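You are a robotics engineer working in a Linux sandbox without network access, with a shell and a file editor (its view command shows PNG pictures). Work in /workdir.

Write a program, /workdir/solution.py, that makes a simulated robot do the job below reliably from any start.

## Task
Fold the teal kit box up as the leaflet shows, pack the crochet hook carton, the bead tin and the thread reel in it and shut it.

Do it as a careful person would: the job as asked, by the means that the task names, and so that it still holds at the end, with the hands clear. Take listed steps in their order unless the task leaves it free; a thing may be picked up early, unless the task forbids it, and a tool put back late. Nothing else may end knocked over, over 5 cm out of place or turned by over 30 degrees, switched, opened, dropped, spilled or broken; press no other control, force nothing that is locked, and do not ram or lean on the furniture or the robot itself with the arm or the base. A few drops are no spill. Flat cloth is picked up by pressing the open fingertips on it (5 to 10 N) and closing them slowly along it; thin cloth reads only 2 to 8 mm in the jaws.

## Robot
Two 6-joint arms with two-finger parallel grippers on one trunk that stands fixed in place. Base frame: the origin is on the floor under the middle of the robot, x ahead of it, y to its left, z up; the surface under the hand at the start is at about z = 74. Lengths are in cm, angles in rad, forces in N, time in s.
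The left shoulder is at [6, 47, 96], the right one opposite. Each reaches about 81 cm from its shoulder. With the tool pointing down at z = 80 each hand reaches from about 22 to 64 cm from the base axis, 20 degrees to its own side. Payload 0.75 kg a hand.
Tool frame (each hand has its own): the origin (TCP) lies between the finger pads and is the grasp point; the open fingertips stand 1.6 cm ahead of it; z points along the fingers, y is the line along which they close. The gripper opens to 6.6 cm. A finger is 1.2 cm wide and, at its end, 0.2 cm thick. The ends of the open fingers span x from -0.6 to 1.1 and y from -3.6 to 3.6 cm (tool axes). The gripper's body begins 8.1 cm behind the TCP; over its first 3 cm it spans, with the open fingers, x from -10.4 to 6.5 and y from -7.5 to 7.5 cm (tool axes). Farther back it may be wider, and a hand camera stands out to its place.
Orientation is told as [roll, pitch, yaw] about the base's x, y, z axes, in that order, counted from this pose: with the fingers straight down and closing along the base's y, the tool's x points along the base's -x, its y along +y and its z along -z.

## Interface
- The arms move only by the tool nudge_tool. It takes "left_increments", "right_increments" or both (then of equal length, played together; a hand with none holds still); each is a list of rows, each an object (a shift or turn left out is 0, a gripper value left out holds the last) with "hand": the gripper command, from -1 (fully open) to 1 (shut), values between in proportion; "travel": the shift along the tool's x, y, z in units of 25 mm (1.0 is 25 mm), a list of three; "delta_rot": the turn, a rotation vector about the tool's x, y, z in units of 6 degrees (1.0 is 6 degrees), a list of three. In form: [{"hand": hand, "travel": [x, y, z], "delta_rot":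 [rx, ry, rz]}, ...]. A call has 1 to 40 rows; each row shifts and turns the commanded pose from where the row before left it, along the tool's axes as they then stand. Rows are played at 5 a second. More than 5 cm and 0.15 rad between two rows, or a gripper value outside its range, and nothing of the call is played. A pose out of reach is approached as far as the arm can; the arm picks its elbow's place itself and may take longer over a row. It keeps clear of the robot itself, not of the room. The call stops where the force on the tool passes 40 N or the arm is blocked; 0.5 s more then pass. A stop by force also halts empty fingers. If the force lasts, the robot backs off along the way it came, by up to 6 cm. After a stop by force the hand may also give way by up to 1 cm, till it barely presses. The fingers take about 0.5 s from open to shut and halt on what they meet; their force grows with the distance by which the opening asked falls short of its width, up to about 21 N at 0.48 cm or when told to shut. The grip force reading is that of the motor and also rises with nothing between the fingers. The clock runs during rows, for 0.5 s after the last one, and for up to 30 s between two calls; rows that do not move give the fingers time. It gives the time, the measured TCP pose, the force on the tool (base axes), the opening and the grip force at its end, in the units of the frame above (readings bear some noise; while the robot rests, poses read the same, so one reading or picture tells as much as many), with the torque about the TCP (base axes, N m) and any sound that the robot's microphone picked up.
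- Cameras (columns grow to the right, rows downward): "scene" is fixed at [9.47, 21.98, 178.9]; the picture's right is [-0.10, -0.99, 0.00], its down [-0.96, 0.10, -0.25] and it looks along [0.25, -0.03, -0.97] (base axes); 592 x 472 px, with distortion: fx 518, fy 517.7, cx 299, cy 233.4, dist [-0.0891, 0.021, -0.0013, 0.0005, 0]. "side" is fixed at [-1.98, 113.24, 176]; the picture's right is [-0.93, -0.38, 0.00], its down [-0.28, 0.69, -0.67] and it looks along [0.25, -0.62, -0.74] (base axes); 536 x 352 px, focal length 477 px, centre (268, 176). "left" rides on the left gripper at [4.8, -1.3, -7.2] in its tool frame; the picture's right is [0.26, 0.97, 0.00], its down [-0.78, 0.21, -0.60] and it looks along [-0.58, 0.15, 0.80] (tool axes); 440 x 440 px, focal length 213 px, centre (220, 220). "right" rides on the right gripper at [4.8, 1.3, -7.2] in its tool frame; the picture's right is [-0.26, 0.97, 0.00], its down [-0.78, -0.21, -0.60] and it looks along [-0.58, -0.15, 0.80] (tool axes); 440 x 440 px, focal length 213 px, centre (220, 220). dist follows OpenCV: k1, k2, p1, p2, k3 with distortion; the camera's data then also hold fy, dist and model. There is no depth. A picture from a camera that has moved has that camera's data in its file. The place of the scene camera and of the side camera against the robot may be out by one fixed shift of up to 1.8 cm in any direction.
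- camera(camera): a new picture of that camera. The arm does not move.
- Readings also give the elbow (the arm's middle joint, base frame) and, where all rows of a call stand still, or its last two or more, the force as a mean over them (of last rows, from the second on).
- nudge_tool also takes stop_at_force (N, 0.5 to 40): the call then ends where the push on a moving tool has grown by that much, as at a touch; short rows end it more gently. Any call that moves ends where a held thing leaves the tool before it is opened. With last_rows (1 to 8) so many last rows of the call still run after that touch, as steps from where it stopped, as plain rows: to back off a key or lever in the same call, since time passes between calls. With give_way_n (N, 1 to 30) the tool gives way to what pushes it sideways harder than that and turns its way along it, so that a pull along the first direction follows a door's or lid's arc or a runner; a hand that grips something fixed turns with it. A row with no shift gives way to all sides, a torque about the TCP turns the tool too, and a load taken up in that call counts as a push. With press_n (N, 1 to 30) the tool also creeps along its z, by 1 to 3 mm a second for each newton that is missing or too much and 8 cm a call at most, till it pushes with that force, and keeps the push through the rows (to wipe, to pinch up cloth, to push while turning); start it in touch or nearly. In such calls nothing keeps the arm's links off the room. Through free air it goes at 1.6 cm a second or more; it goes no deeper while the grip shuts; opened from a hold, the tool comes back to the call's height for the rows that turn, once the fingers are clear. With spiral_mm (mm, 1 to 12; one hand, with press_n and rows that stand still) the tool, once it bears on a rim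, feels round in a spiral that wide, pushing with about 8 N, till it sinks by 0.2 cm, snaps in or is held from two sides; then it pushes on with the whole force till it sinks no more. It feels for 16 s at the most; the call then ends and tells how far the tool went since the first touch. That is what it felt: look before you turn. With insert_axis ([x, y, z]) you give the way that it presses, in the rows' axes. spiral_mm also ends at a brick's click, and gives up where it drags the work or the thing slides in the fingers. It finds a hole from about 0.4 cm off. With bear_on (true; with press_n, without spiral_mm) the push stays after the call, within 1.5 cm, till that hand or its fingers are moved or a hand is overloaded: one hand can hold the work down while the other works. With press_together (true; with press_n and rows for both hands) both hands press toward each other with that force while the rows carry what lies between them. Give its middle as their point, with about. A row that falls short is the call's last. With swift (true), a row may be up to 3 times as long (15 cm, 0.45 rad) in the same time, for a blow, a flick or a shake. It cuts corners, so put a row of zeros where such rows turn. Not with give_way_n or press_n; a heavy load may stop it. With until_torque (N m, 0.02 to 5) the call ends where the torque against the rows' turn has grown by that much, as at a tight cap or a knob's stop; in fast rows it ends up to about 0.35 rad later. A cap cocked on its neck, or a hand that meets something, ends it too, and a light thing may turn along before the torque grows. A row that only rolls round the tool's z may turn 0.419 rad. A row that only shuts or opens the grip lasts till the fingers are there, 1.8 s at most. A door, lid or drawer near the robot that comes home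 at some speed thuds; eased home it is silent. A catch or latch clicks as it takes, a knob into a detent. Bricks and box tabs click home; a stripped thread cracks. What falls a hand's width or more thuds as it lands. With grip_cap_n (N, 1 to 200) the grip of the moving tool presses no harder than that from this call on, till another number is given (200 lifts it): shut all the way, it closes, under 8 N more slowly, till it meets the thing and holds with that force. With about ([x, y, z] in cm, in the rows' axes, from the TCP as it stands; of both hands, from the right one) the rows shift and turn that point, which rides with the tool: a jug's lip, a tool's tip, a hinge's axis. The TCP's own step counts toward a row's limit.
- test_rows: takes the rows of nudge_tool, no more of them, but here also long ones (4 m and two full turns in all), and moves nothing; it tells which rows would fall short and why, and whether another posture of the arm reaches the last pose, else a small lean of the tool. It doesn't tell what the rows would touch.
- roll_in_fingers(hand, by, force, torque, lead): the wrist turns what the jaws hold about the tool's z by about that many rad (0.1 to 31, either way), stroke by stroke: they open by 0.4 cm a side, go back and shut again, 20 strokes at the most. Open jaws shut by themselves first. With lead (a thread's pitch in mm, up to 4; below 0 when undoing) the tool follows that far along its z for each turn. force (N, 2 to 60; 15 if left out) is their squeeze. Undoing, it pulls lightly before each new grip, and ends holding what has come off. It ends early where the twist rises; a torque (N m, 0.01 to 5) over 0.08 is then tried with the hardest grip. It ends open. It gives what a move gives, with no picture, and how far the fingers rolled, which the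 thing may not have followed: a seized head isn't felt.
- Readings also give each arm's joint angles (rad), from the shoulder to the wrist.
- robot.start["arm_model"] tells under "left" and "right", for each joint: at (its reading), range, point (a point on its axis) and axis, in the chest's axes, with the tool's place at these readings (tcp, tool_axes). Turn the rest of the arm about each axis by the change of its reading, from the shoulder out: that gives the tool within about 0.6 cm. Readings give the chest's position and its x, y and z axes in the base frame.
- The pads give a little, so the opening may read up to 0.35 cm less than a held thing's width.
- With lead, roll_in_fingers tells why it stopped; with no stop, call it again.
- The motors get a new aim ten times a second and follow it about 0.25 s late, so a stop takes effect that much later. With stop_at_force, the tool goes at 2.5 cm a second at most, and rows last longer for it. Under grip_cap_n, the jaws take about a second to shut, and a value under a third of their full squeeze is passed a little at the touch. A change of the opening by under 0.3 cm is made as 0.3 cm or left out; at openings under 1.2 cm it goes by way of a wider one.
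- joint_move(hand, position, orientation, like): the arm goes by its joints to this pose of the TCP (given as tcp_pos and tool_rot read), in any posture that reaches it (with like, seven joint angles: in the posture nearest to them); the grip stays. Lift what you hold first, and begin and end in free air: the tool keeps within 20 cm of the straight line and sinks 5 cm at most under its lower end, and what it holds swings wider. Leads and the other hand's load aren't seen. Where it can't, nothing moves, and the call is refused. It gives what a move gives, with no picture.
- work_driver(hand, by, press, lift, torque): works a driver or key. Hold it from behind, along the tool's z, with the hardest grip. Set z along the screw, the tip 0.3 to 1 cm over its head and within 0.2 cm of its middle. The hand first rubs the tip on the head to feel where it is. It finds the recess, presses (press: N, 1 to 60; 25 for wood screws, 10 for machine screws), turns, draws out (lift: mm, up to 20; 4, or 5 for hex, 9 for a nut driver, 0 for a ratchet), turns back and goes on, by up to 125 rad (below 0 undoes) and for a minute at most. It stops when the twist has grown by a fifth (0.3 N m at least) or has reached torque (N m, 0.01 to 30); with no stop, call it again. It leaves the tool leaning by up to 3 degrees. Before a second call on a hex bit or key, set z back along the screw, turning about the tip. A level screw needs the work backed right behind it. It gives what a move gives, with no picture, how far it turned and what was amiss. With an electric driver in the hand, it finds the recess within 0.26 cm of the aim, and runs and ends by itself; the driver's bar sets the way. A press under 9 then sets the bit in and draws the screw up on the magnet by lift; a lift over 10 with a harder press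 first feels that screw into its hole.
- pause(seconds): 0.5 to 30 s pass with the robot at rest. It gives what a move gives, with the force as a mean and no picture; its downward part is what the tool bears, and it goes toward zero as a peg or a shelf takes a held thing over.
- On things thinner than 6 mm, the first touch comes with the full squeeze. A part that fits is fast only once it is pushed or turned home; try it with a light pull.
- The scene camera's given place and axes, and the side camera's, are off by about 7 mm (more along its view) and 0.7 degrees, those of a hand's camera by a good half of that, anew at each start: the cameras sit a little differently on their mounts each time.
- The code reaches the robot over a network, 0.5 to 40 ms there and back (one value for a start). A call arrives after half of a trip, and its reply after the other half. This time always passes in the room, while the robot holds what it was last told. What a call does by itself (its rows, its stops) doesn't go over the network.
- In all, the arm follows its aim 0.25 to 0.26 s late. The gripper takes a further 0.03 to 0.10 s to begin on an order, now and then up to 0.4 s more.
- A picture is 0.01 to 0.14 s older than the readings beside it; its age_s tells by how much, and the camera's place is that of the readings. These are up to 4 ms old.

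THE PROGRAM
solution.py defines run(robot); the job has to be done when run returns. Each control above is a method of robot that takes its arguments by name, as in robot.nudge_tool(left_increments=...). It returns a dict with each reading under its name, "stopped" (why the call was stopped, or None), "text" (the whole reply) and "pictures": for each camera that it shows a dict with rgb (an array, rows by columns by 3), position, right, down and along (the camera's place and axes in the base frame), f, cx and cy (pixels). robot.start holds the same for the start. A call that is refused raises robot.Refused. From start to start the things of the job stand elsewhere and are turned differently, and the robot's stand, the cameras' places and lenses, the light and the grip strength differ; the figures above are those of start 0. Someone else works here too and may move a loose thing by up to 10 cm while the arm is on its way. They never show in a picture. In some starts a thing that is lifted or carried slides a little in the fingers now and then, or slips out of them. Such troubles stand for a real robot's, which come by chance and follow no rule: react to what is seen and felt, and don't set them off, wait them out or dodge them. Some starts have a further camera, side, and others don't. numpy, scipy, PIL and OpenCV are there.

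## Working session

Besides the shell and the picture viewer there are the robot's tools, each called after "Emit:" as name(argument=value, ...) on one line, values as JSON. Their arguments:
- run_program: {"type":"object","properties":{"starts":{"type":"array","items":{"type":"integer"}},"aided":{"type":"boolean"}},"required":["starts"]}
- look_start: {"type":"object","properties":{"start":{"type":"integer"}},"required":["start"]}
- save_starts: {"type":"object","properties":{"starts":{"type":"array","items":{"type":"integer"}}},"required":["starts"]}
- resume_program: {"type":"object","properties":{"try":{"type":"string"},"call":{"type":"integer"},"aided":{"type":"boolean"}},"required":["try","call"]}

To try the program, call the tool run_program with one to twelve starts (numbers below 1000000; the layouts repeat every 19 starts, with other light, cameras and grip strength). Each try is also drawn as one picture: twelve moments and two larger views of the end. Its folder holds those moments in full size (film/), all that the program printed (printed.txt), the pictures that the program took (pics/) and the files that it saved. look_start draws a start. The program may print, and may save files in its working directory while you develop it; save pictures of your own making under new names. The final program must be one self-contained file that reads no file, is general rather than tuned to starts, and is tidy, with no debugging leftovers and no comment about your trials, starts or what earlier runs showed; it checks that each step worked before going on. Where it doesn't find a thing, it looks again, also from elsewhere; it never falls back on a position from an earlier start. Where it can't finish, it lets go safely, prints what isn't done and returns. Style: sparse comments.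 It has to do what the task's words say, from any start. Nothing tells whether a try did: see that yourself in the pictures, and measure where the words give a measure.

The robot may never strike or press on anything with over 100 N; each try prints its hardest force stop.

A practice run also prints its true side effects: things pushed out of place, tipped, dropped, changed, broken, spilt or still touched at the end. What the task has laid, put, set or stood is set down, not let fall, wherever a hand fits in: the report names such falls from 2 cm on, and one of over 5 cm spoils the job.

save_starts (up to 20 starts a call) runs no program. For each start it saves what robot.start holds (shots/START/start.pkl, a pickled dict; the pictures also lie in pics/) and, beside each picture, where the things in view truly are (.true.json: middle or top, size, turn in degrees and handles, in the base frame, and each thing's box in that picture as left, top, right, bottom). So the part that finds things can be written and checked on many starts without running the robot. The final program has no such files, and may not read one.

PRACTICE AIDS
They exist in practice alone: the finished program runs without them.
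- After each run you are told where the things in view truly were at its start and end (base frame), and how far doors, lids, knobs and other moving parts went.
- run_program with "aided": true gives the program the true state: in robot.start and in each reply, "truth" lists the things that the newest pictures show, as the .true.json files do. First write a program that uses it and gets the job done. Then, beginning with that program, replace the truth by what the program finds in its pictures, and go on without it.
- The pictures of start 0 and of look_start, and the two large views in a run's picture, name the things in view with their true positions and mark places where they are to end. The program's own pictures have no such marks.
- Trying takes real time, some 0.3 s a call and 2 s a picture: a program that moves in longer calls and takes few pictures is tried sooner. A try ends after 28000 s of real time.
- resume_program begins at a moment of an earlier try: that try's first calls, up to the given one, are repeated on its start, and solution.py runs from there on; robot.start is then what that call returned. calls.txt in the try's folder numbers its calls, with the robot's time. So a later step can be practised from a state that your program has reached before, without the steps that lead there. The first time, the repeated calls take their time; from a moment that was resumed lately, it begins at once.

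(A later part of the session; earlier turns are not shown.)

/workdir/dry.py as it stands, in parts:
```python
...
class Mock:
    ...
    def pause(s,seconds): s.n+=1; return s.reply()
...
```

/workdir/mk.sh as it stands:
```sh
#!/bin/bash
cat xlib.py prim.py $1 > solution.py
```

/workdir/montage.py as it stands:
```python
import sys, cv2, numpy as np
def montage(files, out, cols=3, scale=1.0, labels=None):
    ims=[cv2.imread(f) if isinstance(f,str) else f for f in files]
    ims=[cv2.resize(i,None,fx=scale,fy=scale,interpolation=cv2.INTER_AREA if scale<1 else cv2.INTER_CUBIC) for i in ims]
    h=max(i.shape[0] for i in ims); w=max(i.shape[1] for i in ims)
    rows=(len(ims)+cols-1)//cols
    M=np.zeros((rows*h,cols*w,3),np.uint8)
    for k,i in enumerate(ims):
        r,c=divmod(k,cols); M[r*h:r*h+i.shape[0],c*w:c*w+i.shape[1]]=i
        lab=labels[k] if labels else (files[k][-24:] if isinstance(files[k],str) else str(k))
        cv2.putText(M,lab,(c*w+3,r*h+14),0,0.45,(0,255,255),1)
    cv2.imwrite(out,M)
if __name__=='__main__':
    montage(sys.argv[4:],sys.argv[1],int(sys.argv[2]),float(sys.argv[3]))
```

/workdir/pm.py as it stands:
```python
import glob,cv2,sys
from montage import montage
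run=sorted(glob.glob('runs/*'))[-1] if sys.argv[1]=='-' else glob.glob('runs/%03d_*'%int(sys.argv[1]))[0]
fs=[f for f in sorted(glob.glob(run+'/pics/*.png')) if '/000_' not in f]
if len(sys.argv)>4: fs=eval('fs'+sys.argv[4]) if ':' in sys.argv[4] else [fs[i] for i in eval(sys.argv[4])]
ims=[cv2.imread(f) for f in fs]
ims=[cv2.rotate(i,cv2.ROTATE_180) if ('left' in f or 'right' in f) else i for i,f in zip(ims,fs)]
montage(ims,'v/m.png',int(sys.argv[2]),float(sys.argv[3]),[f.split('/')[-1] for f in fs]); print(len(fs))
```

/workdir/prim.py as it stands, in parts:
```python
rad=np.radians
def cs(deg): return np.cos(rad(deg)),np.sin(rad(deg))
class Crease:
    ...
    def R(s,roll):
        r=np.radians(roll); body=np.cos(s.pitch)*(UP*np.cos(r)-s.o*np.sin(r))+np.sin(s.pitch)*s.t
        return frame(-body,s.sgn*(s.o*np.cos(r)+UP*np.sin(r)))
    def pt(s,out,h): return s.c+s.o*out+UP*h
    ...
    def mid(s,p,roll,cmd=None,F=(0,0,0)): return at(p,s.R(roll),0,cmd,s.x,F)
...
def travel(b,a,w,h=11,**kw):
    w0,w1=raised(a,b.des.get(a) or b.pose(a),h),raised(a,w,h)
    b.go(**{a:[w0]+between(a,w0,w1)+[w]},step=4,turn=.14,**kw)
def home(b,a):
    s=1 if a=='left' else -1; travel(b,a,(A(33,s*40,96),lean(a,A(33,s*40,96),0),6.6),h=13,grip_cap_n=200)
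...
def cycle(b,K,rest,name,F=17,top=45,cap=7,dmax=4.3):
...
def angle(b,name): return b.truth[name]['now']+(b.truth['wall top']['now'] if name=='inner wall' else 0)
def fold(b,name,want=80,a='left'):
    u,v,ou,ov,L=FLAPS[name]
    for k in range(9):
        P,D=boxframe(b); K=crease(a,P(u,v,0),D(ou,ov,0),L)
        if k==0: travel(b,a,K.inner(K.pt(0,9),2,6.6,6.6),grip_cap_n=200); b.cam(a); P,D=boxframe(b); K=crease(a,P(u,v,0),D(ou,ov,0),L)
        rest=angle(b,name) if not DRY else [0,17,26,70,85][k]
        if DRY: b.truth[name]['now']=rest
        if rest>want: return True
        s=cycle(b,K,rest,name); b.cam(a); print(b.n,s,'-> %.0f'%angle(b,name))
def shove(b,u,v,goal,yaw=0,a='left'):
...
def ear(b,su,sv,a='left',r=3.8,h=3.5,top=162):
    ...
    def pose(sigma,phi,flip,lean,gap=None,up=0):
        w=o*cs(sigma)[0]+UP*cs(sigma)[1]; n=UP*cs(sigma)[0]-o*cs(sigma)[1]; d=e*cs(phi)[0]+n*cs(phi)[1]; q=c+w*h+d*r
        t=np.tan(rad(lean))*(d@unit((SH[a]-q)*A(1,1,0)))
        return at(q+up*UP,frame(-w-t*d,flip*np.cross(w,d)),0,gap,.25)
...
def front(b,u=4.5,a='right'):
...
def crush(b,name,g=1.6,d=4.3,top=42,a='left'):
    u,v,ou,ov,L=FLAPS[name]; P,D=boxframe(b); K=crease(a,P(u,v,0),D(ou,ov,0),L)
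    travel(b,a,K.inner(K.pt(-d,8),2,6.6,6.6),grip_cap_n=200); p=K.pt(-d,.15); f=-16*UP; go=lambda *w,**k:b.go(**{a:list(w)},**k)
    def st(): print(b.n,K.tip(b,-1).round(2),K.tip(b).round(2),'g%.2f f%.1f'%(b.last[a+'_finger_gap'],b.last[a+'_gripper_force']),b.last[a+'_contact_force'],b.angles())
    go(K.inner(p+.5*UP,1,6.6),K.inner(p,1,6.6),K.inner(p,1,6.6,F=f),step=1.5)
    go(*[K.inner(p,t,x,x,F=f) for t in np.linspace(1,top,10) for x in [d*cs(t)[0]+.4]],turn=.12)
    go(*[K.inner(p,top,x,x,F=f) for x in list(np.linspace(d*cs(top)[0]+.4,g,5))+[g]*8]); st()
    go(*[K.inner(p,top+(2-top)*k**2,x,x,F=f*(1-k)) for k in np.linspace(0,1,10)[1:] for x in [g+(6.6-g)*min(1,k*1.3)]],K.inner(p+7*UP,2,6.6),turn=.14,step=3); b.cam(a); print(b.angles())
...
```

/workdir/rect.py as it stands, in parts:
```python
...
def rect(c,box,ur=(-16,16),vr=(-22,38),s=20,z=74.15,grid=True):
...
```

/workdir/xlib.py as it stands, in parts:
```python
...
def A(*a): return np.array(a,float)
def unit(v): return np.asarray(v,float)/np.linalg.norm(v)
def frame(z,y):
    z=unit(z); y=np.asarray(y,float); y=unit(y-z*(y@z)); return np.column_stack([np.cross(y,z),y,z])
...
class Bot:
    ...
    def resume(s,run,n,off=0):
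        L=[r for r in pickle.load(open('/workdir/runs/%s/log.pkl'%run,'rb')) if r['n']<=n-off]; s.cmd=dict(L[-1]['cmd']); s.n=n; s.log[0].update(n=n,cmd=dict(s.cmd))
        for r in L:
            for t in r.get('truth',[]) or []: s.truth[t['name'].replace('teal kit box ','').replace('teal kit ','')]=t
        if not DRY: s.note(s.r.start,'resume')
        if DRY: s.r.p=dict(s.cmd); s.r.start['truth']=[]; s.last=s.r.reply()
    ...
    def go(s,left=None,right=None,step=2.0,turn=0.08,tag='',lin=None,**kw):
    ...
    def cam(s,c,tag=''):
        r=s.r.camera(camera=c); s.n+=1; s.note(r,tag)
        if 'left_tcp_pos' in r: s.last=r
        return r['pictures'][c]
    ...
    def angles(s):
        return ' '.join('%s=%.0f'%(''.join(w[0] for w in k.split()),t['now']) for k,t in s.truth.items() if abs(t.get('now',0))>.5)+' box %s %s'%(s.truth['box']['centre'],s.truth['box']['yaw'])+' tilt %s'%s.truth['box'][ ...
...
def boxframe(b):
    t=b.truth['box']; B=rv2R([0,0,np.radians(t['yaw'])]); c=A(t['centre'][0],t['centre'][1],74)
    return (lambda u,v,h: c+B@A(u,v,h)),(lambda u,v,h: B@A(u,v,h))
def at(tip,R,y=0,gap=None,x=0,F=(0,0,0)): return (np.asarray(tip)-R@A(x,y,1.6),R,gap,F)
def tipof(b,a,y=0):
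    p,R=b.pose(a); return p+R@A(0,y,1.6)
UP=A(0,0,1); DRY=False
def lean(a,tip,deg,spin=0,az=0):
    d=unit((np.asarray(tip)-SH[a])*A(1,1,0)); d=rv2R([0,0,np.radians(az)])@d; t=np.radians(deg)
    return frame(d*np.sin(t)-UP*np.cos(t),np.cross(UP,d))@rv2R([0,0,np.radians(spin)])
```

```bash
cd /workdir
tail -3 runs/041_start8/calls.txt; python3 - <<'E'
s=open('prim.py').read()
s=s.replace("def fold(b,name,want=80,a='left'):","def fold(b,name,want=80,a='left',dmax=4.3):").replace("s=cycle(b,K,rest,name);","s=cycle(b,K,rest,name,dmax=dmax);")
s+='''def clamp(b,u=0,a='right'):
    P,D=boxframe(b); K=Crease(a,P(u,-8.2,0),D(0,-1,0))
    travel(b,a,K.mid(K.pt(0,7),0,3),grip_cap_n=200); b.go(**{a:[K.mid(K.pt(0,3.5),0)]}); b.go(**{a:[K.mid(K.pt(0,3.5),0,0)]}); print(b.n,'clamp',b.last[a+'_finger_gap'])
    def free(): b.go(**{a:[K.mid(K.pt(0,3.5),0,3)]}); b.go(**{a:[K.mid(K.pt(0,8),0)]})
    return free
'''
open('prim.py','w').write(s)
E
cat > e27.py <<'E'
def job(b):
    b.resume('041_start8',239); home(b,'left')
    free=clamp(b); ear(b,1,1); ear(b,-1,1); free(); home(b,'right')
    for n in ('left lid wing','right lid wing'):
        fold(b,n,55,dmax=3.8); crush(b,n,1.3,3.8)
    fold(b,'lid flap',55,dmax=3.8); home(b,'left'); b.cam('side'); b.cam('scene'); print(b.angles())
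E
./mk.sh e27.py; python3 dry.py 8 | grep -v box| cut -c1-100
```

```text
237 432.9 s nudge_tool
238 434.2 s nudge_tool
239 434.2 s camera
243 clamp 0.0
   [9] clear 0.5 low 9.6 l d53 q6 0.7..1.0 q7 -1.0..0.1
   [10] clear 0.4 low 10.9 l d59 q6 1.1..1.4 q7 -1.9..-1.1
   [11] clear 0.3 low 10.4 l d59 q6 0.9..1.4 q7 -1.9..-0.8
   [17] clear 1.4 low 11.4 l d47 q6 0.8..0.9 q7 -1.7..-0.9
   [18] clear 0.6 low 11.3 l d48 q6 0.9..0.9 q7 -0.8..0.2
   [19] clear 0.6 low 11.3 l d48 q6 0.9..1.0 q7 -1.0..0.2
   [22] clear 1.4 low 13.0 r d52 q6 1.1..1.2 q7 0.9..0.9
   [23] clear 1.4 low 16.4 r d52 q6 1.1..1.3 q7 -0.0..0.9
274 p0 d1.3 n4 h0.02 [-1.30 0.15 r-1.1 g6.60 f0.0 a0][-0.90 0.14 r-1.1 g5.25 f0.0 a0][-0.94 0.50 r43
281 p0 d1.5 [-1.51 0.15 r0.5 g6.60 f0.0 a17][-1.11 0.15 r0.5 g5.25 f0.0 a17][-1.15 0.50 r45.0 g4.25 
   [48] clear 99.0 low 1.4 l d49 q6 0.7..1.5 q7 1.0..1.2
   [49] clear 99.0 low 0.9 l d49 q6 1.5..1.5 q7 1.2..1.2
   [50] clear 99.0 low 1.3 l d49 q6 0.6..1.5 q7 0.9..1.2
290 p0 d1.8 [-1.78 0.15 r0.5 g6.60 f0.0 a26][-1.78 0.15 r0.5 g2.18 f0.0 a26][-1.78 0.15 r45.0 g1.66 Traceback (most recent call last):
  File "/workdir/dry.py", line 44, in <module>
    m=Mock(st); g['run'](m); print('time',m.t,'calls',m.n)
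                ~~~~~~~~^^^
  File "solution.py", line 127, in run
    try: job(b)
         ~~~^^^
  File "solution.py", line 316, in job
    fold(b,n,55,dmax=3.8); crush(b,n,1.3,3.8)
    ~~~~^^^^^^^^^^^^^^^^^
  File "solution.py", line 232, in fold
    if DRY: b.truth[name]['now']=rest
            ~~~~~~~^^^^^^
KeyError: 'right lid wing'
```

```bash
cd /workdir && cat >> prim.py <<'E'
def bear(b,u=0,F=18,deg=52,a='right'):
    # leans on the top of the front wall from outside with the flanks of the fingers
    P,D=boxframe(b); z=D(0,np.sin(rad(deg)),-np.cos(rad(deg))); R=frame(z,D(-1,0,0)); q=P(u,-8.2,5.55); p=q-R@A(1.35,0,.2)
    travel(b,a,(p+2*UP,R,3),grip_cap_n=200); b.go(**{a:[(p,R),(p,R,3,-F*UP)]},step=.7); print(b.n,'bear',(b.pose(a)[0]-p).round(2),b.last[a+'_contact_force'])
    return lambda:b.go(**{a:[(p,R),(p+5*UP+D(0,-3,0),R)]})
def sweep(b,su,a='left',r=4,top=147):
    P,D=boxframe(b); name=('left' if su<0 else 'right')+' back ear'; R=lean(a,P(su*6,8,0),12)
    w=lambda phi,h=3.2:at(P(su*(8.6-r*cs(phi)[1]),8.22+r*cs(phi)[0],h),R,0,0,.25)
    f0=b.truth[name]['now']-28; travel(b,a,w(f0,7),grip_cap_n=200); b.go(**{a:[w(f0)]})
    b.go(**{a:[w(f) for f in np.linspace(f0,top,12)]+[w(top)]*6}); print(b.n,b.angles())
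    b.go(**{a:[w(f) for f in np.linspace(top,65,5)]+[w(65,8)]}); b.cam(a); print(b.n,b.angles())
E
cat > e27.py <<'E'
def job(b):
    b.resume('041_start8',239); home(b,'left'); b.cam('scene')
    free=bear(b); sweep(b,1); sweep(b,-1); free(); home(b,'right')
    for n in ('left lid wing','right lid wing'):
        fold(b,n,55,dmax=3.8); crush(b,n,1.3,3.8)
    fold(b,'lid flap',55,dmax=3.8); home(b,'left'); b.cam('side'); b.cam('scene'); print(b.angles())
E
sed -i "s/if DRY: b.truth\[name\]\['now'\]=rest/if DRY: b.truth.setdefault(name,{})['now']=rest/" prim.py
./mk.sh e27.py; python3 dry.py 8 -v| grep -v "box\|p0"| cut -c1-100 | awk 'NR<22 || /low [01]\./'
```

```text
   [1] clear 2.8 low 13.2 l d53 q6 0.9..1.2 q7 -0.4..-0.0
   [3] clear 99.0 low 7.5 r d55 q6 0.7..1.3 q7 -2.2..0.8
   [4] clear 99.0 low 5.5 r d40 q6 0.7..0.7 q7 -2.3..-2.2
243 bear [0. 0. 0.] [0, 0, 0]
   [5] clear 99.0 low 5.5 l d53 q6 1.0..1.2 q7 -0.0..0.1
   [6] clear 99.0 low 5.5 l d53 q6 0.9..0.9 q7 0.1..0.1
   [7] clear 7.0 low 5.5 l d53 q6 0.8..0.9 q7 -0.0..0.1
   [8] clear 7.0 low 5.5 l d53 q6 0.8..0.9 q7 -0.0..0.0
   [10] clear 11.7 low 5.5 l d50 q6 0.6..0.9 q7 -0.1..0.0
   [11] clear 99.0 low 5.5 l d37 q6 0.5..0.6 q7 -0.1..-0.1
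   [12] clear 6.4 low 5.5 l d45 q6 0.5..0.7 q7 -0.1..0.1
   [13] clear 6.4 low 5.5 l d45 q6 0.6..0.7 q7 -0.1..0.1
   [15] clear 10.6 low 5.5 r d40 q6 0.7..0.7 q7 -2.3..-2.1
   [16] clear 99.0 low 11.7 r d39 q6 0.7..1.2 q7 -2.1..-0.0
   [17] clear 99.0 low 15.9 l d43 q6 0.8..0.9 q7 0.1..0.8
   [19] clear 99.0 low 9.0 l d33 q6 0.5..0.8 q7 0.7..0.8
   [20] clear 99.0 low 8.0 l d32 q6 0.5..0.5 q7 0.7..0.7
   [21] clear 99.0 low 8.0 l d32 q6 0.5..0.5 q7 0.8..0.8
   [22] clear 99.0 low 8.0 l d33 q6 0.5..0.5 q7 0.8..0.8
   [23] clear 99.0 low 8.1 l d33 q6 0.5..0.5 q7 0.8..0.8
   [24] clear 99.0 low 8.0 l d33 q6 0.5..0.5 q7 0.8..0.8
   [33] clear 99.0 low 1.8 l d48 q6 1.5..1.5 q7 1.2..1.2
   [41] clear 99.0 low 1.4 l d49 q6 0.7..1.5 q7 1.0..1.2
   [42] clear 99.0 low 0.9 l d49 q6 1.5..1.5 q7 1.2..1.2
   [43] clear 99.0 low 1.3 l d49 q6 0.6..1.5 q7 0.9..1.2
   [48] clear 99.0 low 1.8 l d50 q6 1.5..1.5 q7 1.2..1.2
   [67] clear 99.0 low 1.8 l d36 q6 0.5..0.5 q7 -1.0..-0.9
   [75] clear 99.0 low 1.4 l d46 q6 0.3..0.8 q7 -1.0..1.0
   [76] clear 99.0 low 0.9 l d35 q6 0.5..0.5 q7 -1.0..-1.0
   [77] clear 99.0 low 1.3 l d49 q6 0.3..1.1 q7 -1.0..1.1
   [82] clear 99.0 low 1.8 l d34 q6 0.5..0.5 q7 -1.0..-0.9
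   [101] clear 99.0 low 1.8 l d47 q6 1.4..1.4 q7 -1.0..-1.0
   [109] clear 99.0 low 1.4 l d48 q6 0.7..1.4 q7 -1.0..-0.6
   [110] clear 99.0 low 0.9 l d48 q6 1.4..1.4 q7 -1.0..-1.0
   [111] clear 99.0 low 1.3 l d48 q6 0.7..1.4 q7 -1.0..-0.4
```

Emit:
resume_program(try="041_start8", call=239, aided=true)

```text
start 8: the program ran to its end; ended at 608 s after 100 calls; force stops 2, the hardest at 41 N; side effects: none; picture: runs/042_start8/film.png
truly, at the start (base frame, cm): teal kit box middle [44.6, 20.3, 74.1], turned 4.0 degrees; crochet hook carton middle [44.6, -14.8, 74.8], turned -8.0 degrees; teal kit box inside top [44.6, 20.4, 74.2], turned 4.0 degrees; bead tin middle [28.6, -8.7, 74.9], turned -98.0 degrees; thread reel middle [32.6, -1.0, 74.9], turned -67.0 degrees; teal kit box left side middle [33.3, 19.5, 74.1], turned to -0.0 degrees (shut 90.0, open 0.0); teal kit box left front ear middle [34.2, 8.3, 74.1], turned to -0.0 degrees (shut 90.0, open 0.0); teal kit box front wall middle [45.5, 9.2, 74.1], turned to -0.0 degrees (shut 90.0, open 0.0); teal kit box left back ear middle [32.5, 30.5, 74.1], turned to 0.0 degrees (shut 90.0, open 0.0); teal kit box wall top middle [45.7, 6.3, 74.1], turned to -0.0 degrees (shut 90.0, open 0.0); teal kit box inner wall middle [45.9, 3.4, 74.1], turned to -0.0 degrees (shut 90.0, open 0.0); teal kit box back wall middle [43.7, 31.5, 74.1], turned to -0.0 degrees (shut 90.0, open 0.0); teal kit box right side middle [55.9, 21.2, 74.1], turned to -0.0 degrees (shut 90.0, open 0.0); teal kit box right front ear middle [56.7, 10.1, 74.1], turned to -0.0 degrees (shut 90.0, open 0.0); teal kit box left lid wing middle [32.5, 41.8, 74.1], turned to 0.0 degrees (shut 90.0, open 0.0); teal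 kit box right back ear middle [55.0, 32.3, 74.1], turned to 0.0 degrees (shut 90.0, open 0.0)
truly, at the end (base frame, cm): teal kit box middle [39.8, -1.6, 74.1], turned 6.0 degrees; crochet hook carton middle [50.0, -26.6, 74.8], turned -8.0 degrees; teal kit box inside top [39.8, -1.5, 74.2], turned 6.0 degrees; bead tin middle [28.7, -28.4, 74.9], turned -97.0 degrees; thread reel middle [51.7, -13.5, 74.9], turned -69.0 degrees; teal kit box lid flap middle [36.4, 28.6, 76.4], turned to 81.1 degrees (shut 90.0, open 0.0); teal kit box left lid wing middle [29.0, 19.6, 76.2], turned to 86.8 degrees (shut 90.0, open 0.0); teal kit box lid middle [37.4, 20.2, 74.1], turned to 0.1 degrees (shut 90.0, open 0.0); teal kit box right lid wing middle [45.5, 21.5, 76.2], turned to 91.2 degrees (shut 90.0, open 0.0); teal kit box wall top middle [40.7, -9.8, 79.5], turned to 95.5 degrees (shut 90.0, open 0.0); teal kit box front wall middle [40.8, -10.1, 76.8], turned to 89.5 degrees (shut 90.0, open 0.0); small bead cup middle [44.0, -68.5, 75.3], turned -90.0 degrees; teal kit box inner wall middle [40.7, -9.5, 76.8], turned to 83.7 degrees (shut 90.0, open 0.0); teal kit box back wall middle [38.6, 9.5, 74.1], turned to -0.1 degrees (shut 90.0, open 0.0); teal kit box left back ear middle [33.2, 5.7, 76.8], turned to 93.4 degrees (shut 90.0, open 0.0); teal kit box right back ear middle [44.6, 7.2, 76.8], turned to 90.1 degrees (shut 90.0, open 0.0)
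truly, parts that move: teal kit box left side turns from 90 (shut) to 0 (open) degrees: -0 at the start, -0 to 89.9 on the way, 89.8 at the end; teal kit box left front ear turns from 90 (shut) to 0 (open) degrees: -0 at the start, -0 to 89.6 on the way, 89.6 at the end; teal kit box front wall turns from 90 (shut) to 0 (open) degrees: -0 at the start, -0 to 89.6 on the way, 89.5 at the end; teal kit box left back ear turns from 90 (shut) to 0 (open) degrees: 0 at the start, -13.2 to 172 on the way, 93.4 at the end; teal kit box wall top turns from 90 (shut) to 0 (open) degrees: -0 at the start, -0 to 98 on the way, 95.5 at the end; teal kit box inner wall turns from 90 (shut) to 0 (open) degrees: -0 at the start, -0 to 125.3 on the way, 83.7 at the end; teal kit box back wall turns from 90 (shut) to 0 (open) degrees: -0 at the start, -3.7 to 0.2 on the way, -0.1 at the end; teal kit box right side turns from 90 (shut) to 0 (open) degrees: -0 at the start, -0 to 89.9 on the way, 89.8 at the end
82 fw=90 ls=90 rs=90 lbe=-13 rbe=169 bw=-4 l=-2 llw=1 rfe=90 lfe=90 box [38.9, 0.4, 74.9] -2.0 tilt 6
248 wt=98 iw=82 fw=90 ls=90 rs=90 lbe=-13 rbe=91 bw=-4 l=-2 llw=1 rfe=90 lfe=90 box [38.9, 0.4, 75.0] -2.0 tilt 6
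251 wt=98 iw=82 fw=90 ls=90 rs=90 lbe=172 rbe=91 bw=-4 l=-2 llw=1 rfe=90 lfe=90 box [38.9, 0.4, 75.1] -2.0 tilt 7
253 wt=98 iw=83 fw=90 ls=90 rs=90 lbe=94 rbe=91 bw=-4 l=-2 llw=1 rfe=90 lfe=90 box [38.9, 0.4, 75.2] -2.0 tilt 8
264 p0 d1.3 n1 h0.01 [-1.45 0.19 r-1.6 g6.59 f0.1 a1][-1.37 0.20 r-1.8 g6.02 f8.5 a1][-2.03 0.26 r39.8 g5.38 f6.4 a54] -> 23
273 p0 d1.7 [-1.97 0.21 r0.3 g6.50 f0.6 a23][-1.86 0.17 r1.3 g6.02 f7.8 a24][-2.14 0.23 r42.0 g4.83 f0.1 a81][-2.18 0.22 r44.0 g0.51 f4.2 a146] -> 78
277 [-4.08  0.2 ] [-3.24  0.89] g1.09 f0.1 [-17.5, 3.5, 27.0] wt=96 iw=84 fw=90 ls=90 rs=90 lbe=94 rbe=91 llw=162 rlw=1 rfe=90 lfe=90 lf=1 box [39.7, -0.8, 74.1] -3.0 tilt 0
wt=96 iw=84 fw=90 ls=90 rs=90 lbe=94 rbe=91 llw=90 rlw=1 rfe=90 lfe=90 lf=1 box [40.0, -0.9, 74.1] -2.0 tilt 0
290 p0 d1.3 n3 h0.04 [-1.43 0.22 r-1.4 g6.59 f0.0 a1][-1.46 0.19 r-1.5 g6.02 f4.8 a1][-1.54 0.22 r41.2 g5.02 f0.1 a7] -> 7
296 p0 d1.3 [-1.31 0.16 r0.0 g6.50 f0.1 a7][-1.51 0.19 r-0.3 g5.73 f7.7 a8][-1.58 0.21 r42.4 g4.74 f0.1 a16] -> 16
303 p0 d1.5 [-1.72 0.18 r-0.2 g6.50 f0.1 a16][-1.94 0.19 r-0.6 g5.92 f6.4 a17][-2.02 0.19 r42.1 g4.86 f0.0 a68][-2.00 0.24 r43.7 g4.54 f5.1 a66] -> 33
   >> 310 stopped in row 4 (left hand): the held thing left the tool; the commanded pose is now the measured one
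312 p0 d1.9 [-1.72 0.18 r0.2 g6.50 f0.0 a33][-1.99 0.20 r0.2 g2.40 f0.1 a78][-2.15 0.19 r42.6 g1.70 f0.1 a125][-1.45 0.84 r44.6 g0.10 f21.4 a137] -> 76
316 [-4.36  0.14] [-3.54  0.81] g1.06 f0.0 [3.5, 1.5, 26.2] wt=96 iw=84 fw=90 ls=90 rs=90 lbe=94 rbe=90 llw=87 rlw=166 rfe=90 lfe=90 lf=1 box [39.0, -0.6, 74.1] 6.0 tilt 0
wt=96 iw=84 fw=90 ls=90 rs=90 lbe=94 rbe=90 llw=87 rlw=91 rfe=90 lfe=90 lf=1 box [38.8, -0.6, 74.1] 6.0 tilt 0
327 p0 d1.4 n1 h0.01 [-1.41 0.19 r-1.8 g6.50 f0.1 a1][-1.39 0.17 r-1.9 g5.89 f6.2 a1][-2.02 0.16 r40.3 g5.34 f7.6 a55] -> 24
   >> 335 stopped in row 2 (left hand): the force on the tool passed its limit at 40 N (the readings are from after the stop); the commanded pose is now the measured one
336 p0 d1.8 [-1.66 0.16 r-0.1 g6.37 f0.1 a24][-1.69 0.17 r0.6 g5.73 f7.1 a25][-1.98 0.15 r42.0 g4.64 f0.0 a82][-2.02 0.13 r43.6 g0.67 f20.8 a150] -> 129
wt=96 iw=84 fw=90 ls=90 rs=90 lbe=93 rbe=90 llw=87 rlw=91 rfe=90 lfe=90 lf=81 box [39.8, -1.6, 74.1] 6.0 tilt 0
```

```bash
cd /workdir
cat rect.py; ls runs/042_start8/pics; python3 pm.py - 4 .72 '[-12:]'
```

```text
from xlib import *
def project(c,P):
    d=np.asarray(P,float)-c['position']
    z=d@c['along']; x=d@c['right']/z; y=d@c['down']/z
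    if 'dist' in c:
        k1,k2,p1,p2,k3=c['dist']; r=x*x+y*y; g=1+r*(k1+r*(k2+r*k3))
        x,y=x*g+2*p1*x*y+p2*(r+2*x*x),y*g+p1*(r+2*y*y)+2*p2*x*y
    uv=np.stack([c['f']*x+c['cx'],c.get('fy',c['f'])*y+c['cy']],-1)
    uv[z<=0.1]=-1e4
    return uv
def rect(c,box,ur=(-16,16),vr=(-22,38),s=20,z=74.15,grid=True):
    B=rv2R([0,0,np.radians(box['yaw'])])
    V,U=np.meshgrid(np.arange(vr[1],vr[0],-1/s),np.arange(ur[1],ur[0],-1/s))
    P=np.stack([U,V,0*U],-1)@B.T+A(box['centre'][0],box['centre'][1],z)
    uv=project(c,P).astype(np.float32)-.5
    im=cv2.remap(c['rgb'][...,::-1].copy(),uv[...,0],uv[...,1],cv2.INTER_CUBIC)
    if grid:
        for v in range(int(vr[0]),int(vr[1])+1):
            for u in range(int(ur[0]),int(ur[1])+1):
                cv2.circle(im,(int((vr[1]-v)*s),int((ur[1]-u)*s)),2 if (u%5==0 and v%5==0) else 0,(0,0,255),-1)
    return im
if __name__=='__main__':
    L=pickle.load(open('runs/006_start8/log.pkl','rb'))
    box=[t for t in L[0]['truth'] if t['name']=='teal kit box'][0]
    ims=[]
    for r in L[1:]:
        for k,c in r['pictures'].items(): ims.append(rect(c,box,s=15)); print(len(ims)-1,k,r['n'],c['f'])
    from montage import montage
    montage([ims[i] for i in (0,1,2,3,9,13)],'v/m.png',2)
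285_right.json
285_right.png
288_scene.json
288_scene.png
295_left.json
295_left.png
301_left.json
301_left.png
305_left.json
305_left.png
312_left.json
312_left.png
322_left.json
322_left.png
328_left.json
328_left.png
331_left.json
331_left.png
340_left.json
340_left.png
346_left.json
346_left.png
354_left.json
354_left.png
363_left.json
363_left.png
370_left.json
370_left.png
372_left.json
372_left.png
379_left.json
379_left.png
389_left.json
389_left.png
391_side.json
391_side.png
392_scene.json
392_scene.png
12
```

View /workdir/v/m.png

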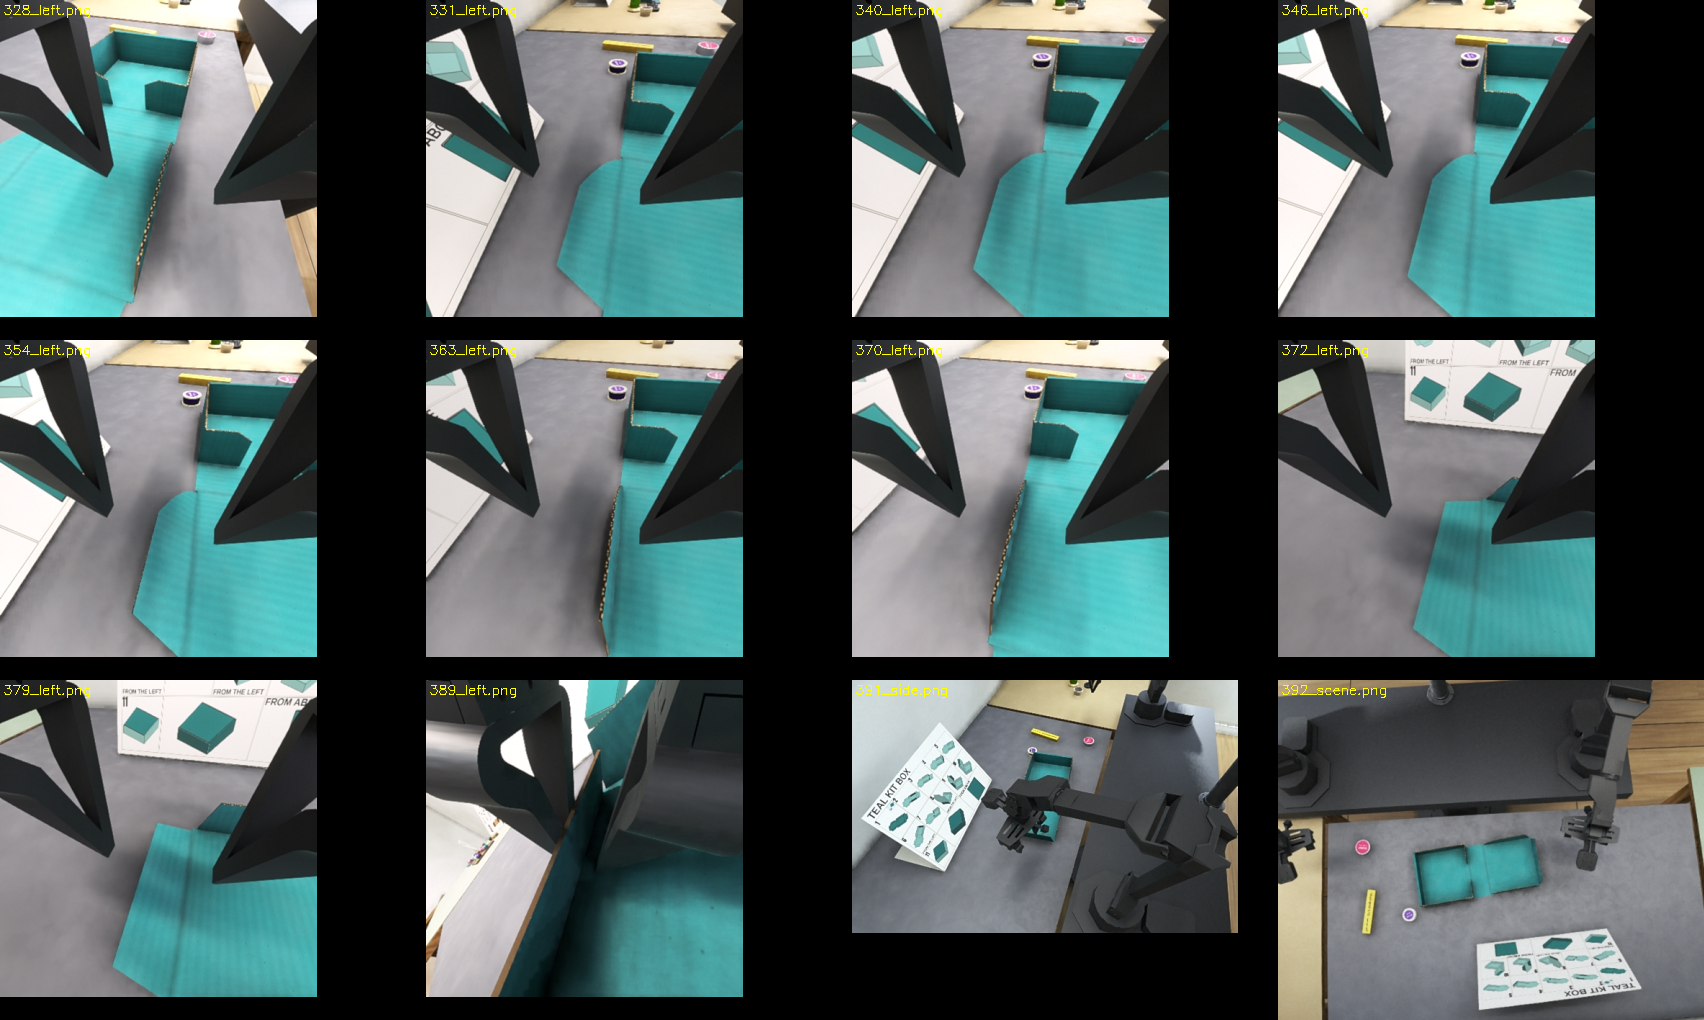

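```bash
cd /workdir && python3 - <<'E'
from rect import *
L=pickle.load(open('runs/006_start8/log.pkl','rb'))
box=[t for t in L[0]['truth'] if t['name']=='teal kit box'][0]
ims=[]
for r in L[1:]:
    for k,c in r['pictures'].items(): ims.append(rect(c,box,s=28,ur=(-15,15),vr=(-21,36)))
print(len(ims))
from montage import montage
montage([ims[i] for i in (1,3)],'v/m.png',1)
E
```

```text
20
```

View /workdir/v/m.png

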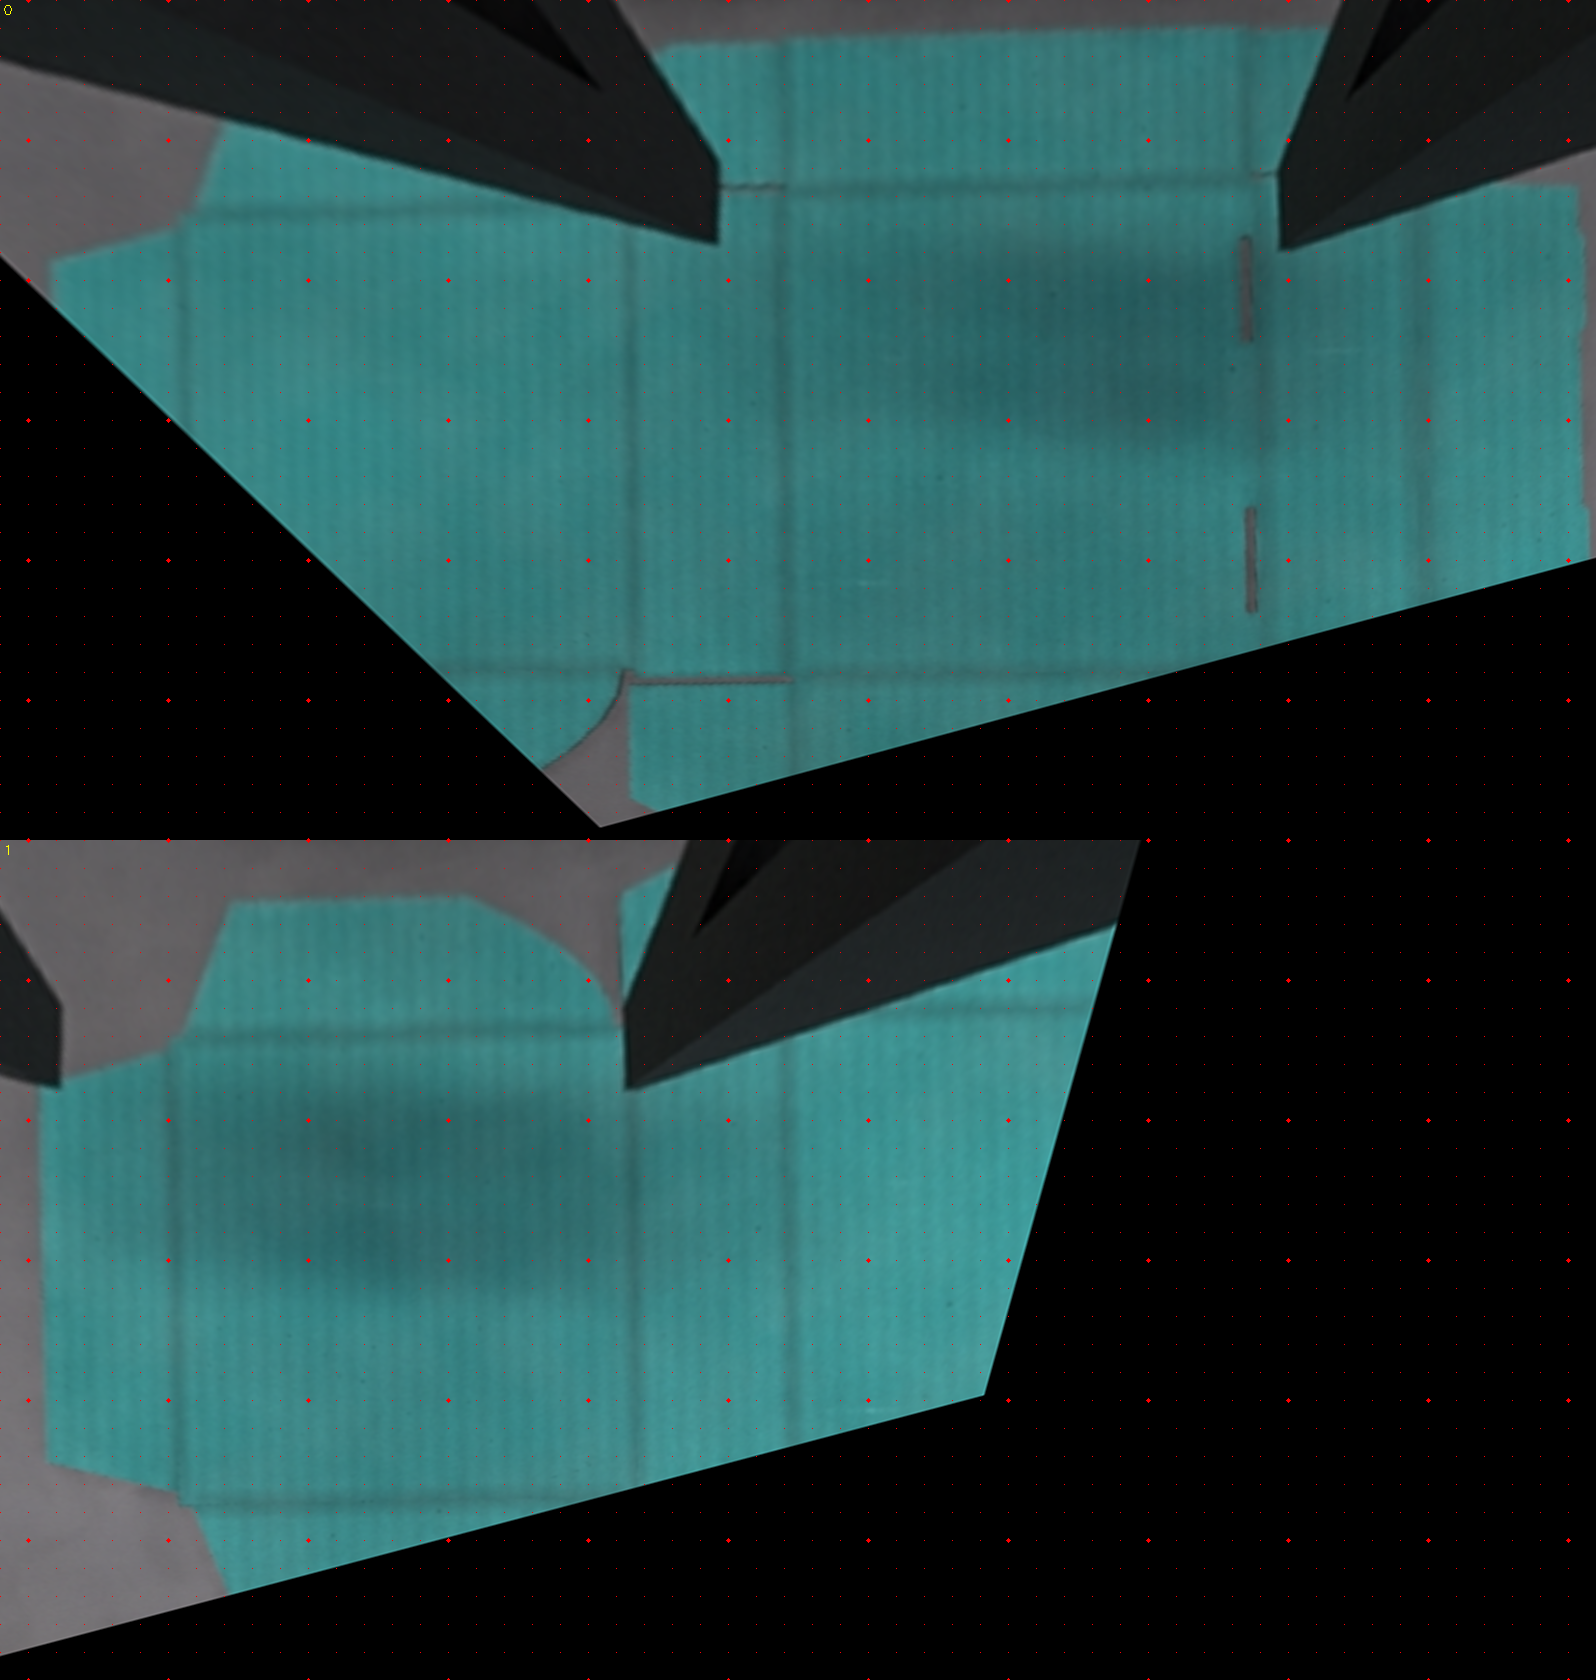

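```bash
cd /workdir
python3 - <<'E'
s=open('prim.py').read()
i=s.index('def bear('); j=s.index('def sweep(')
s=s[:i]+'''def outside(D,deg): return frame(D(0,cs(deg)[1],-cs(deg)[0]),D(-1,0,0))
def bear(b,u=0,F=14,deg=58,a='right'):
    # leans on the top of the front wall from outside with the flanks of the fingers
    P,D=boxframe(b); R=outside(D,deg); q=P(u,-8.2,5.55); p=q-R@A(1.35,0,.2); f=D(0,5,-F)
    travel(b,a,(p+D(0,-.7,2),R,4),grip_cap_n=200); b.go(**{a:[(p+D(0,-.7,0),R),(p,R,4,f)]},step=.5); print(b.n,'bear',(b.pose(a)[0]-p).round(2),b.last[a+'_contact_force'],b.angles())
    return lambda:b.go(**{a:[(p,R),(p+D(0,-3,3),R)]})
'''+s[j:]+'''def lidpt(be,la,s,off=0,phi=0,t=0):
    # (v,z) of a point s along the lid, off outside it, t along the flap
    d=lambda x:A(*cs(x)); return A(8.45,.075)+5.4*d(be)+s*d(be+la)+off*d(be+la-90)+t*d(be+la+phi)
def lift_lid(b,top=50,a='left'):
    P,D=boxframe(b); phi=b.truth['lid flap']['now']; K=Crease(a,P(0,0,0),D(0,1,0),pitch=10)
    w=lambda be,g=None,up=0:K.mid(K.pt(*lidpt(be,0,16.25,0,phi,2.6))+up*UP,.7*be,g)
    travel(b,a,w(0,3.5,4),grip_cap_n=200); b.go(**{a:[w(0)]}); b.go(**{a:[w(0,0)]},grip_cap_n=14)
    b.go(**{a:[w(be) for be in np.linspace(0,top,8)]+[w(top)]*3}); print(b.n,b.angles())
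    b.go(**{a:[w(be) for be in np.linspace(top,20,4)]}); b.go(**{a:[w(20,4)]},grip_cap_n=200); b.go(**{a:[w(20,4,6)]}); b.cam('side'); print(b.n,b.angles())
def close_lid(b,free):
    P,D=boxframe(b); be0=b.truth['back wall']['now']
    def w(be,la,s,deg,off=.2,F=0):
        q=lidpt(be,la,s,off); R=frame(D(0,-cs(deg)[1],-cs(deg)[0]),D(1,0,0)); return at(P(0,*q),R,0,3,-.3 if be+la<180-deg else .8,-F*UP)
    def st(): print(b.n,(tipof(b,'left')-P(0,0,0)).round(1),b.angles())
    travel(b,'left',w(be0*.35,0,21,55),grip_cap_n=200)
    b.go(left=[w(be0*.35,0,17,55),w(be0*.7,0,14.8,55),w(be0+8,0,15,55),w(40,8,15,55),w(52,18,14.5,55),w(65,28,13,55)],step=1.2); st()
    b.go(left=[w(75,33,10,55),w(85,38,8,50),w(90,45,7,42)],step=1.2); st(); b.cam('side')
    b.go(left=[w(90,52,8,36),w(90,60,9,30)],step=1.2); st(); b.cam('side')
    R=outside(D,58)
    def r(la,phi,t=3): q=lidpt(90,la,16.25,0,phi,t); return at(P(0,q[0]-.15,q[1]),R,0,4,-.3)
    p=b.pose('right')[0]; b.go(right=[(p+D(0,-3.5,1),R),r(70,55)]); b.go(left=[w(90,70,10,25)]); st()
    b.go(right=[r(70,106)],step=.7); st(); b.cam('side')
    b.go(left=[w(90,la,10,25) for la in (73,76,79)],right=[r(73,106),r(76,104,2.6),r(79,100,2)]); st()
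    b.go(right=[r(79,30,4),r(65,10,8)]); b.go(left=[w(90,85,11,25),w(90,90,12,25),w(90,90,12,25,F=14)],step=.7); st(); b.cam('side')
    b.r.pause(seconds=3); b.n+=1
    b.go(left=[w(90,90,12,25),w(90,90,12,25,3)],step=.7); st(); b.go(left=[w(90,90,8,25,14)]); b.cam('side'); st()
'''
open('prim.py','w').write(s)
E
tail -1 runs/042_start8/calls.txt
cat > e28.py <<'E'
def job(b):
    b.resume('042_start8',339); b.cam('scene')
    free=bear(b); lift_lid(b)
    if DRY: b.truth['back wall']['now']=17
    close_lid(b,free); home(b,'left'); home(b,'right'); b.r.pause(seconds=5); b.cam('scene'); print(b.angles())
E
./mk.sh e28.py; python3 dry.py 8 -v| grep -v "box\|p0"| cut -c1-100
```

```text
339 607.8 s camera
   [2] clear 99.0 low 6.6 r d42 q6 0.9..1.2 q7 -2.3..-0.0
   [3] clear 99.0 low 4.6 r d42 q6 0.9..0.9 q7 -2.4..-2.3
   [4] clear 99.0 low 4.6 l d34 q6 0.6..1.2 q7 -0.8..0.0
   [5] clear 99.0 low 4.6 l d34 q6 0.5..0.6 q7 -0.9..-0.9
   [6] clear 99.0 low 4.6 l d33 q6 0.5..0.5 q7 -0.9..-0.9
   [7] clear 99.0 low 4.6 l d52 q6 0.5..1.8 q7 -1.0..-0.9
   [8] clear 99.0 low 4.6 l d52 q6 1.0..1.8 q7 -1.0..-1.0
   [9] clear 99.0 low 4.6 l d39 q6 1.0..1.0 q7 -1.0..-1.0
   [10] clear 99.0 low 4.6 l d41 q6 1.1..1.2 q7 -1.0..-1.0
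   [12] clear 99.0 low 1.5 l d43 q6 1.0..1.3 q7 -1.0..2.9
   [13] clear 99.0 low 1.1 l d38 q6 0.7..1.0 q7 2.0..2.9
   [14] clear 10.7 low 4.6 l d44 q6 0.5..0.7 q7 1.5..2.0
   [16] clear 7.5 low 4.6 l d50 q6 0.6..0.7 q7 0.9..1.3
   [18] clear 8.0 low 4.8 r d42 q6 0.9..0.9 q7 -2.4..-2.3
   [19] clear 7.1 low 7.7 l d53 q6 0.8..0.8 q7 0.7..0.8
   [20] clear 5.1 low 6.4 r d42 q6 0.9..0.9 q7 -2.3..-2.3
   [22] clear 5.1 low 5.0 l d53 q6 0.8..0.8 q7 0.7..0.7 r d42 q6 0.9..0.9 q7 -2.4..-2.3
   [23] clear 6.9 low 5.3 r d41 q6 0.9..1.0 q7 -2.4..-2.2
   [24] clear 7.8 low 10.5 l d55 q6 0.8..0.8 q7 0.7..0.7
   [27] clear 7.8 low 10.5 l d55 q6 0.8..0.9 q7 0.7..0.7
   [28] clear 10.5 low 12.8 l d55 q6 0.9..1.1 q7 0.7..0.7
   [30] clear 99.0 low 12.8 l d54 q6 1.0..1.2 q7 -0.0..0.7
   [31] clear 99.0 low 12.8 r d40 q6 1.0..1.2 q7 -2.2..0.0
time 54.5 calls 33
```

```bash
cd /workdir && python3 - <<'E'
s=open('prim.py').read()
s=s.replace("R=frame(D(0,-cs(deg)[1],-cs(deg)[0]),D(1,0,0)); return at(P(0,*q),R,0,3,","d=unit(D(.3,-1,0)); R=frame(d*cs(deg)[1]-UP*cs(deg)[0],np.cross(UP,d)); return at(P(0,*q),R,0,0,")
s=s.replace("w(be0*.35,0,21,55)","w(be0*.35,0,21,48)").replace("w(be0*.35,0,17,55),w(be0*.7,0,14.8,55),w(be0+8,0,15,55)","w(be0*.35,0,17,48),w(be0*.7,0,14.8,48),w(be0+8,0,15,50)")
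open('prim.py','w').write(s)
E
./mk.sh e28.py; python3 dry.py 8 -v| grep -v "box\|p0"| cut -c1-100 | sed -n 10,20p
```

```text
   [12] clear 99.0 low 2.8 l d42 q6 0.8..1.2 q7 -1.0..2.9
   [13] clear 99.0 low 2.4 l d35 q6 0.4..0.8 q7 2.0..2.9
   [14] clear 10.8 low 4.6 l d42 q6 0.3..0.4 q7 1.2..2.2
   [16] clear 7.7 low 4.6 l d49 q6 0.3..0.6 q7 0.4..0.9
   [18] clear 8.2 low 4.8 r d42 q6 0.9..0.9 q7 -2.4..-2.3
   [19] clear 6.7 low 7.7 l d52 q6 0.7..0.7 q7 0.3..0.4
   [20] clear 4.7 low 6.4 r d42 q6 0.9..0.9 q7 -2.3..-2.3
   [22] clear 4.7 low 5.0 l d52 q6 0.7..0.7 q7 0.3..0.3 r d42 q6 0.9..0.9 q7 -2.4..-2.3
   [23] clear 6.5 low 5.3 r d41 q6 0.9..1.0 q7 -2.4..-2.2
   [24] clear 7.6 low 10.5 l d54 q6 0.7..0.7 q7 0.3..0.3
   [27] clear 7.6 low 10.5 l d54 q6 0.7..0.8 q7 0.3..0.3
```

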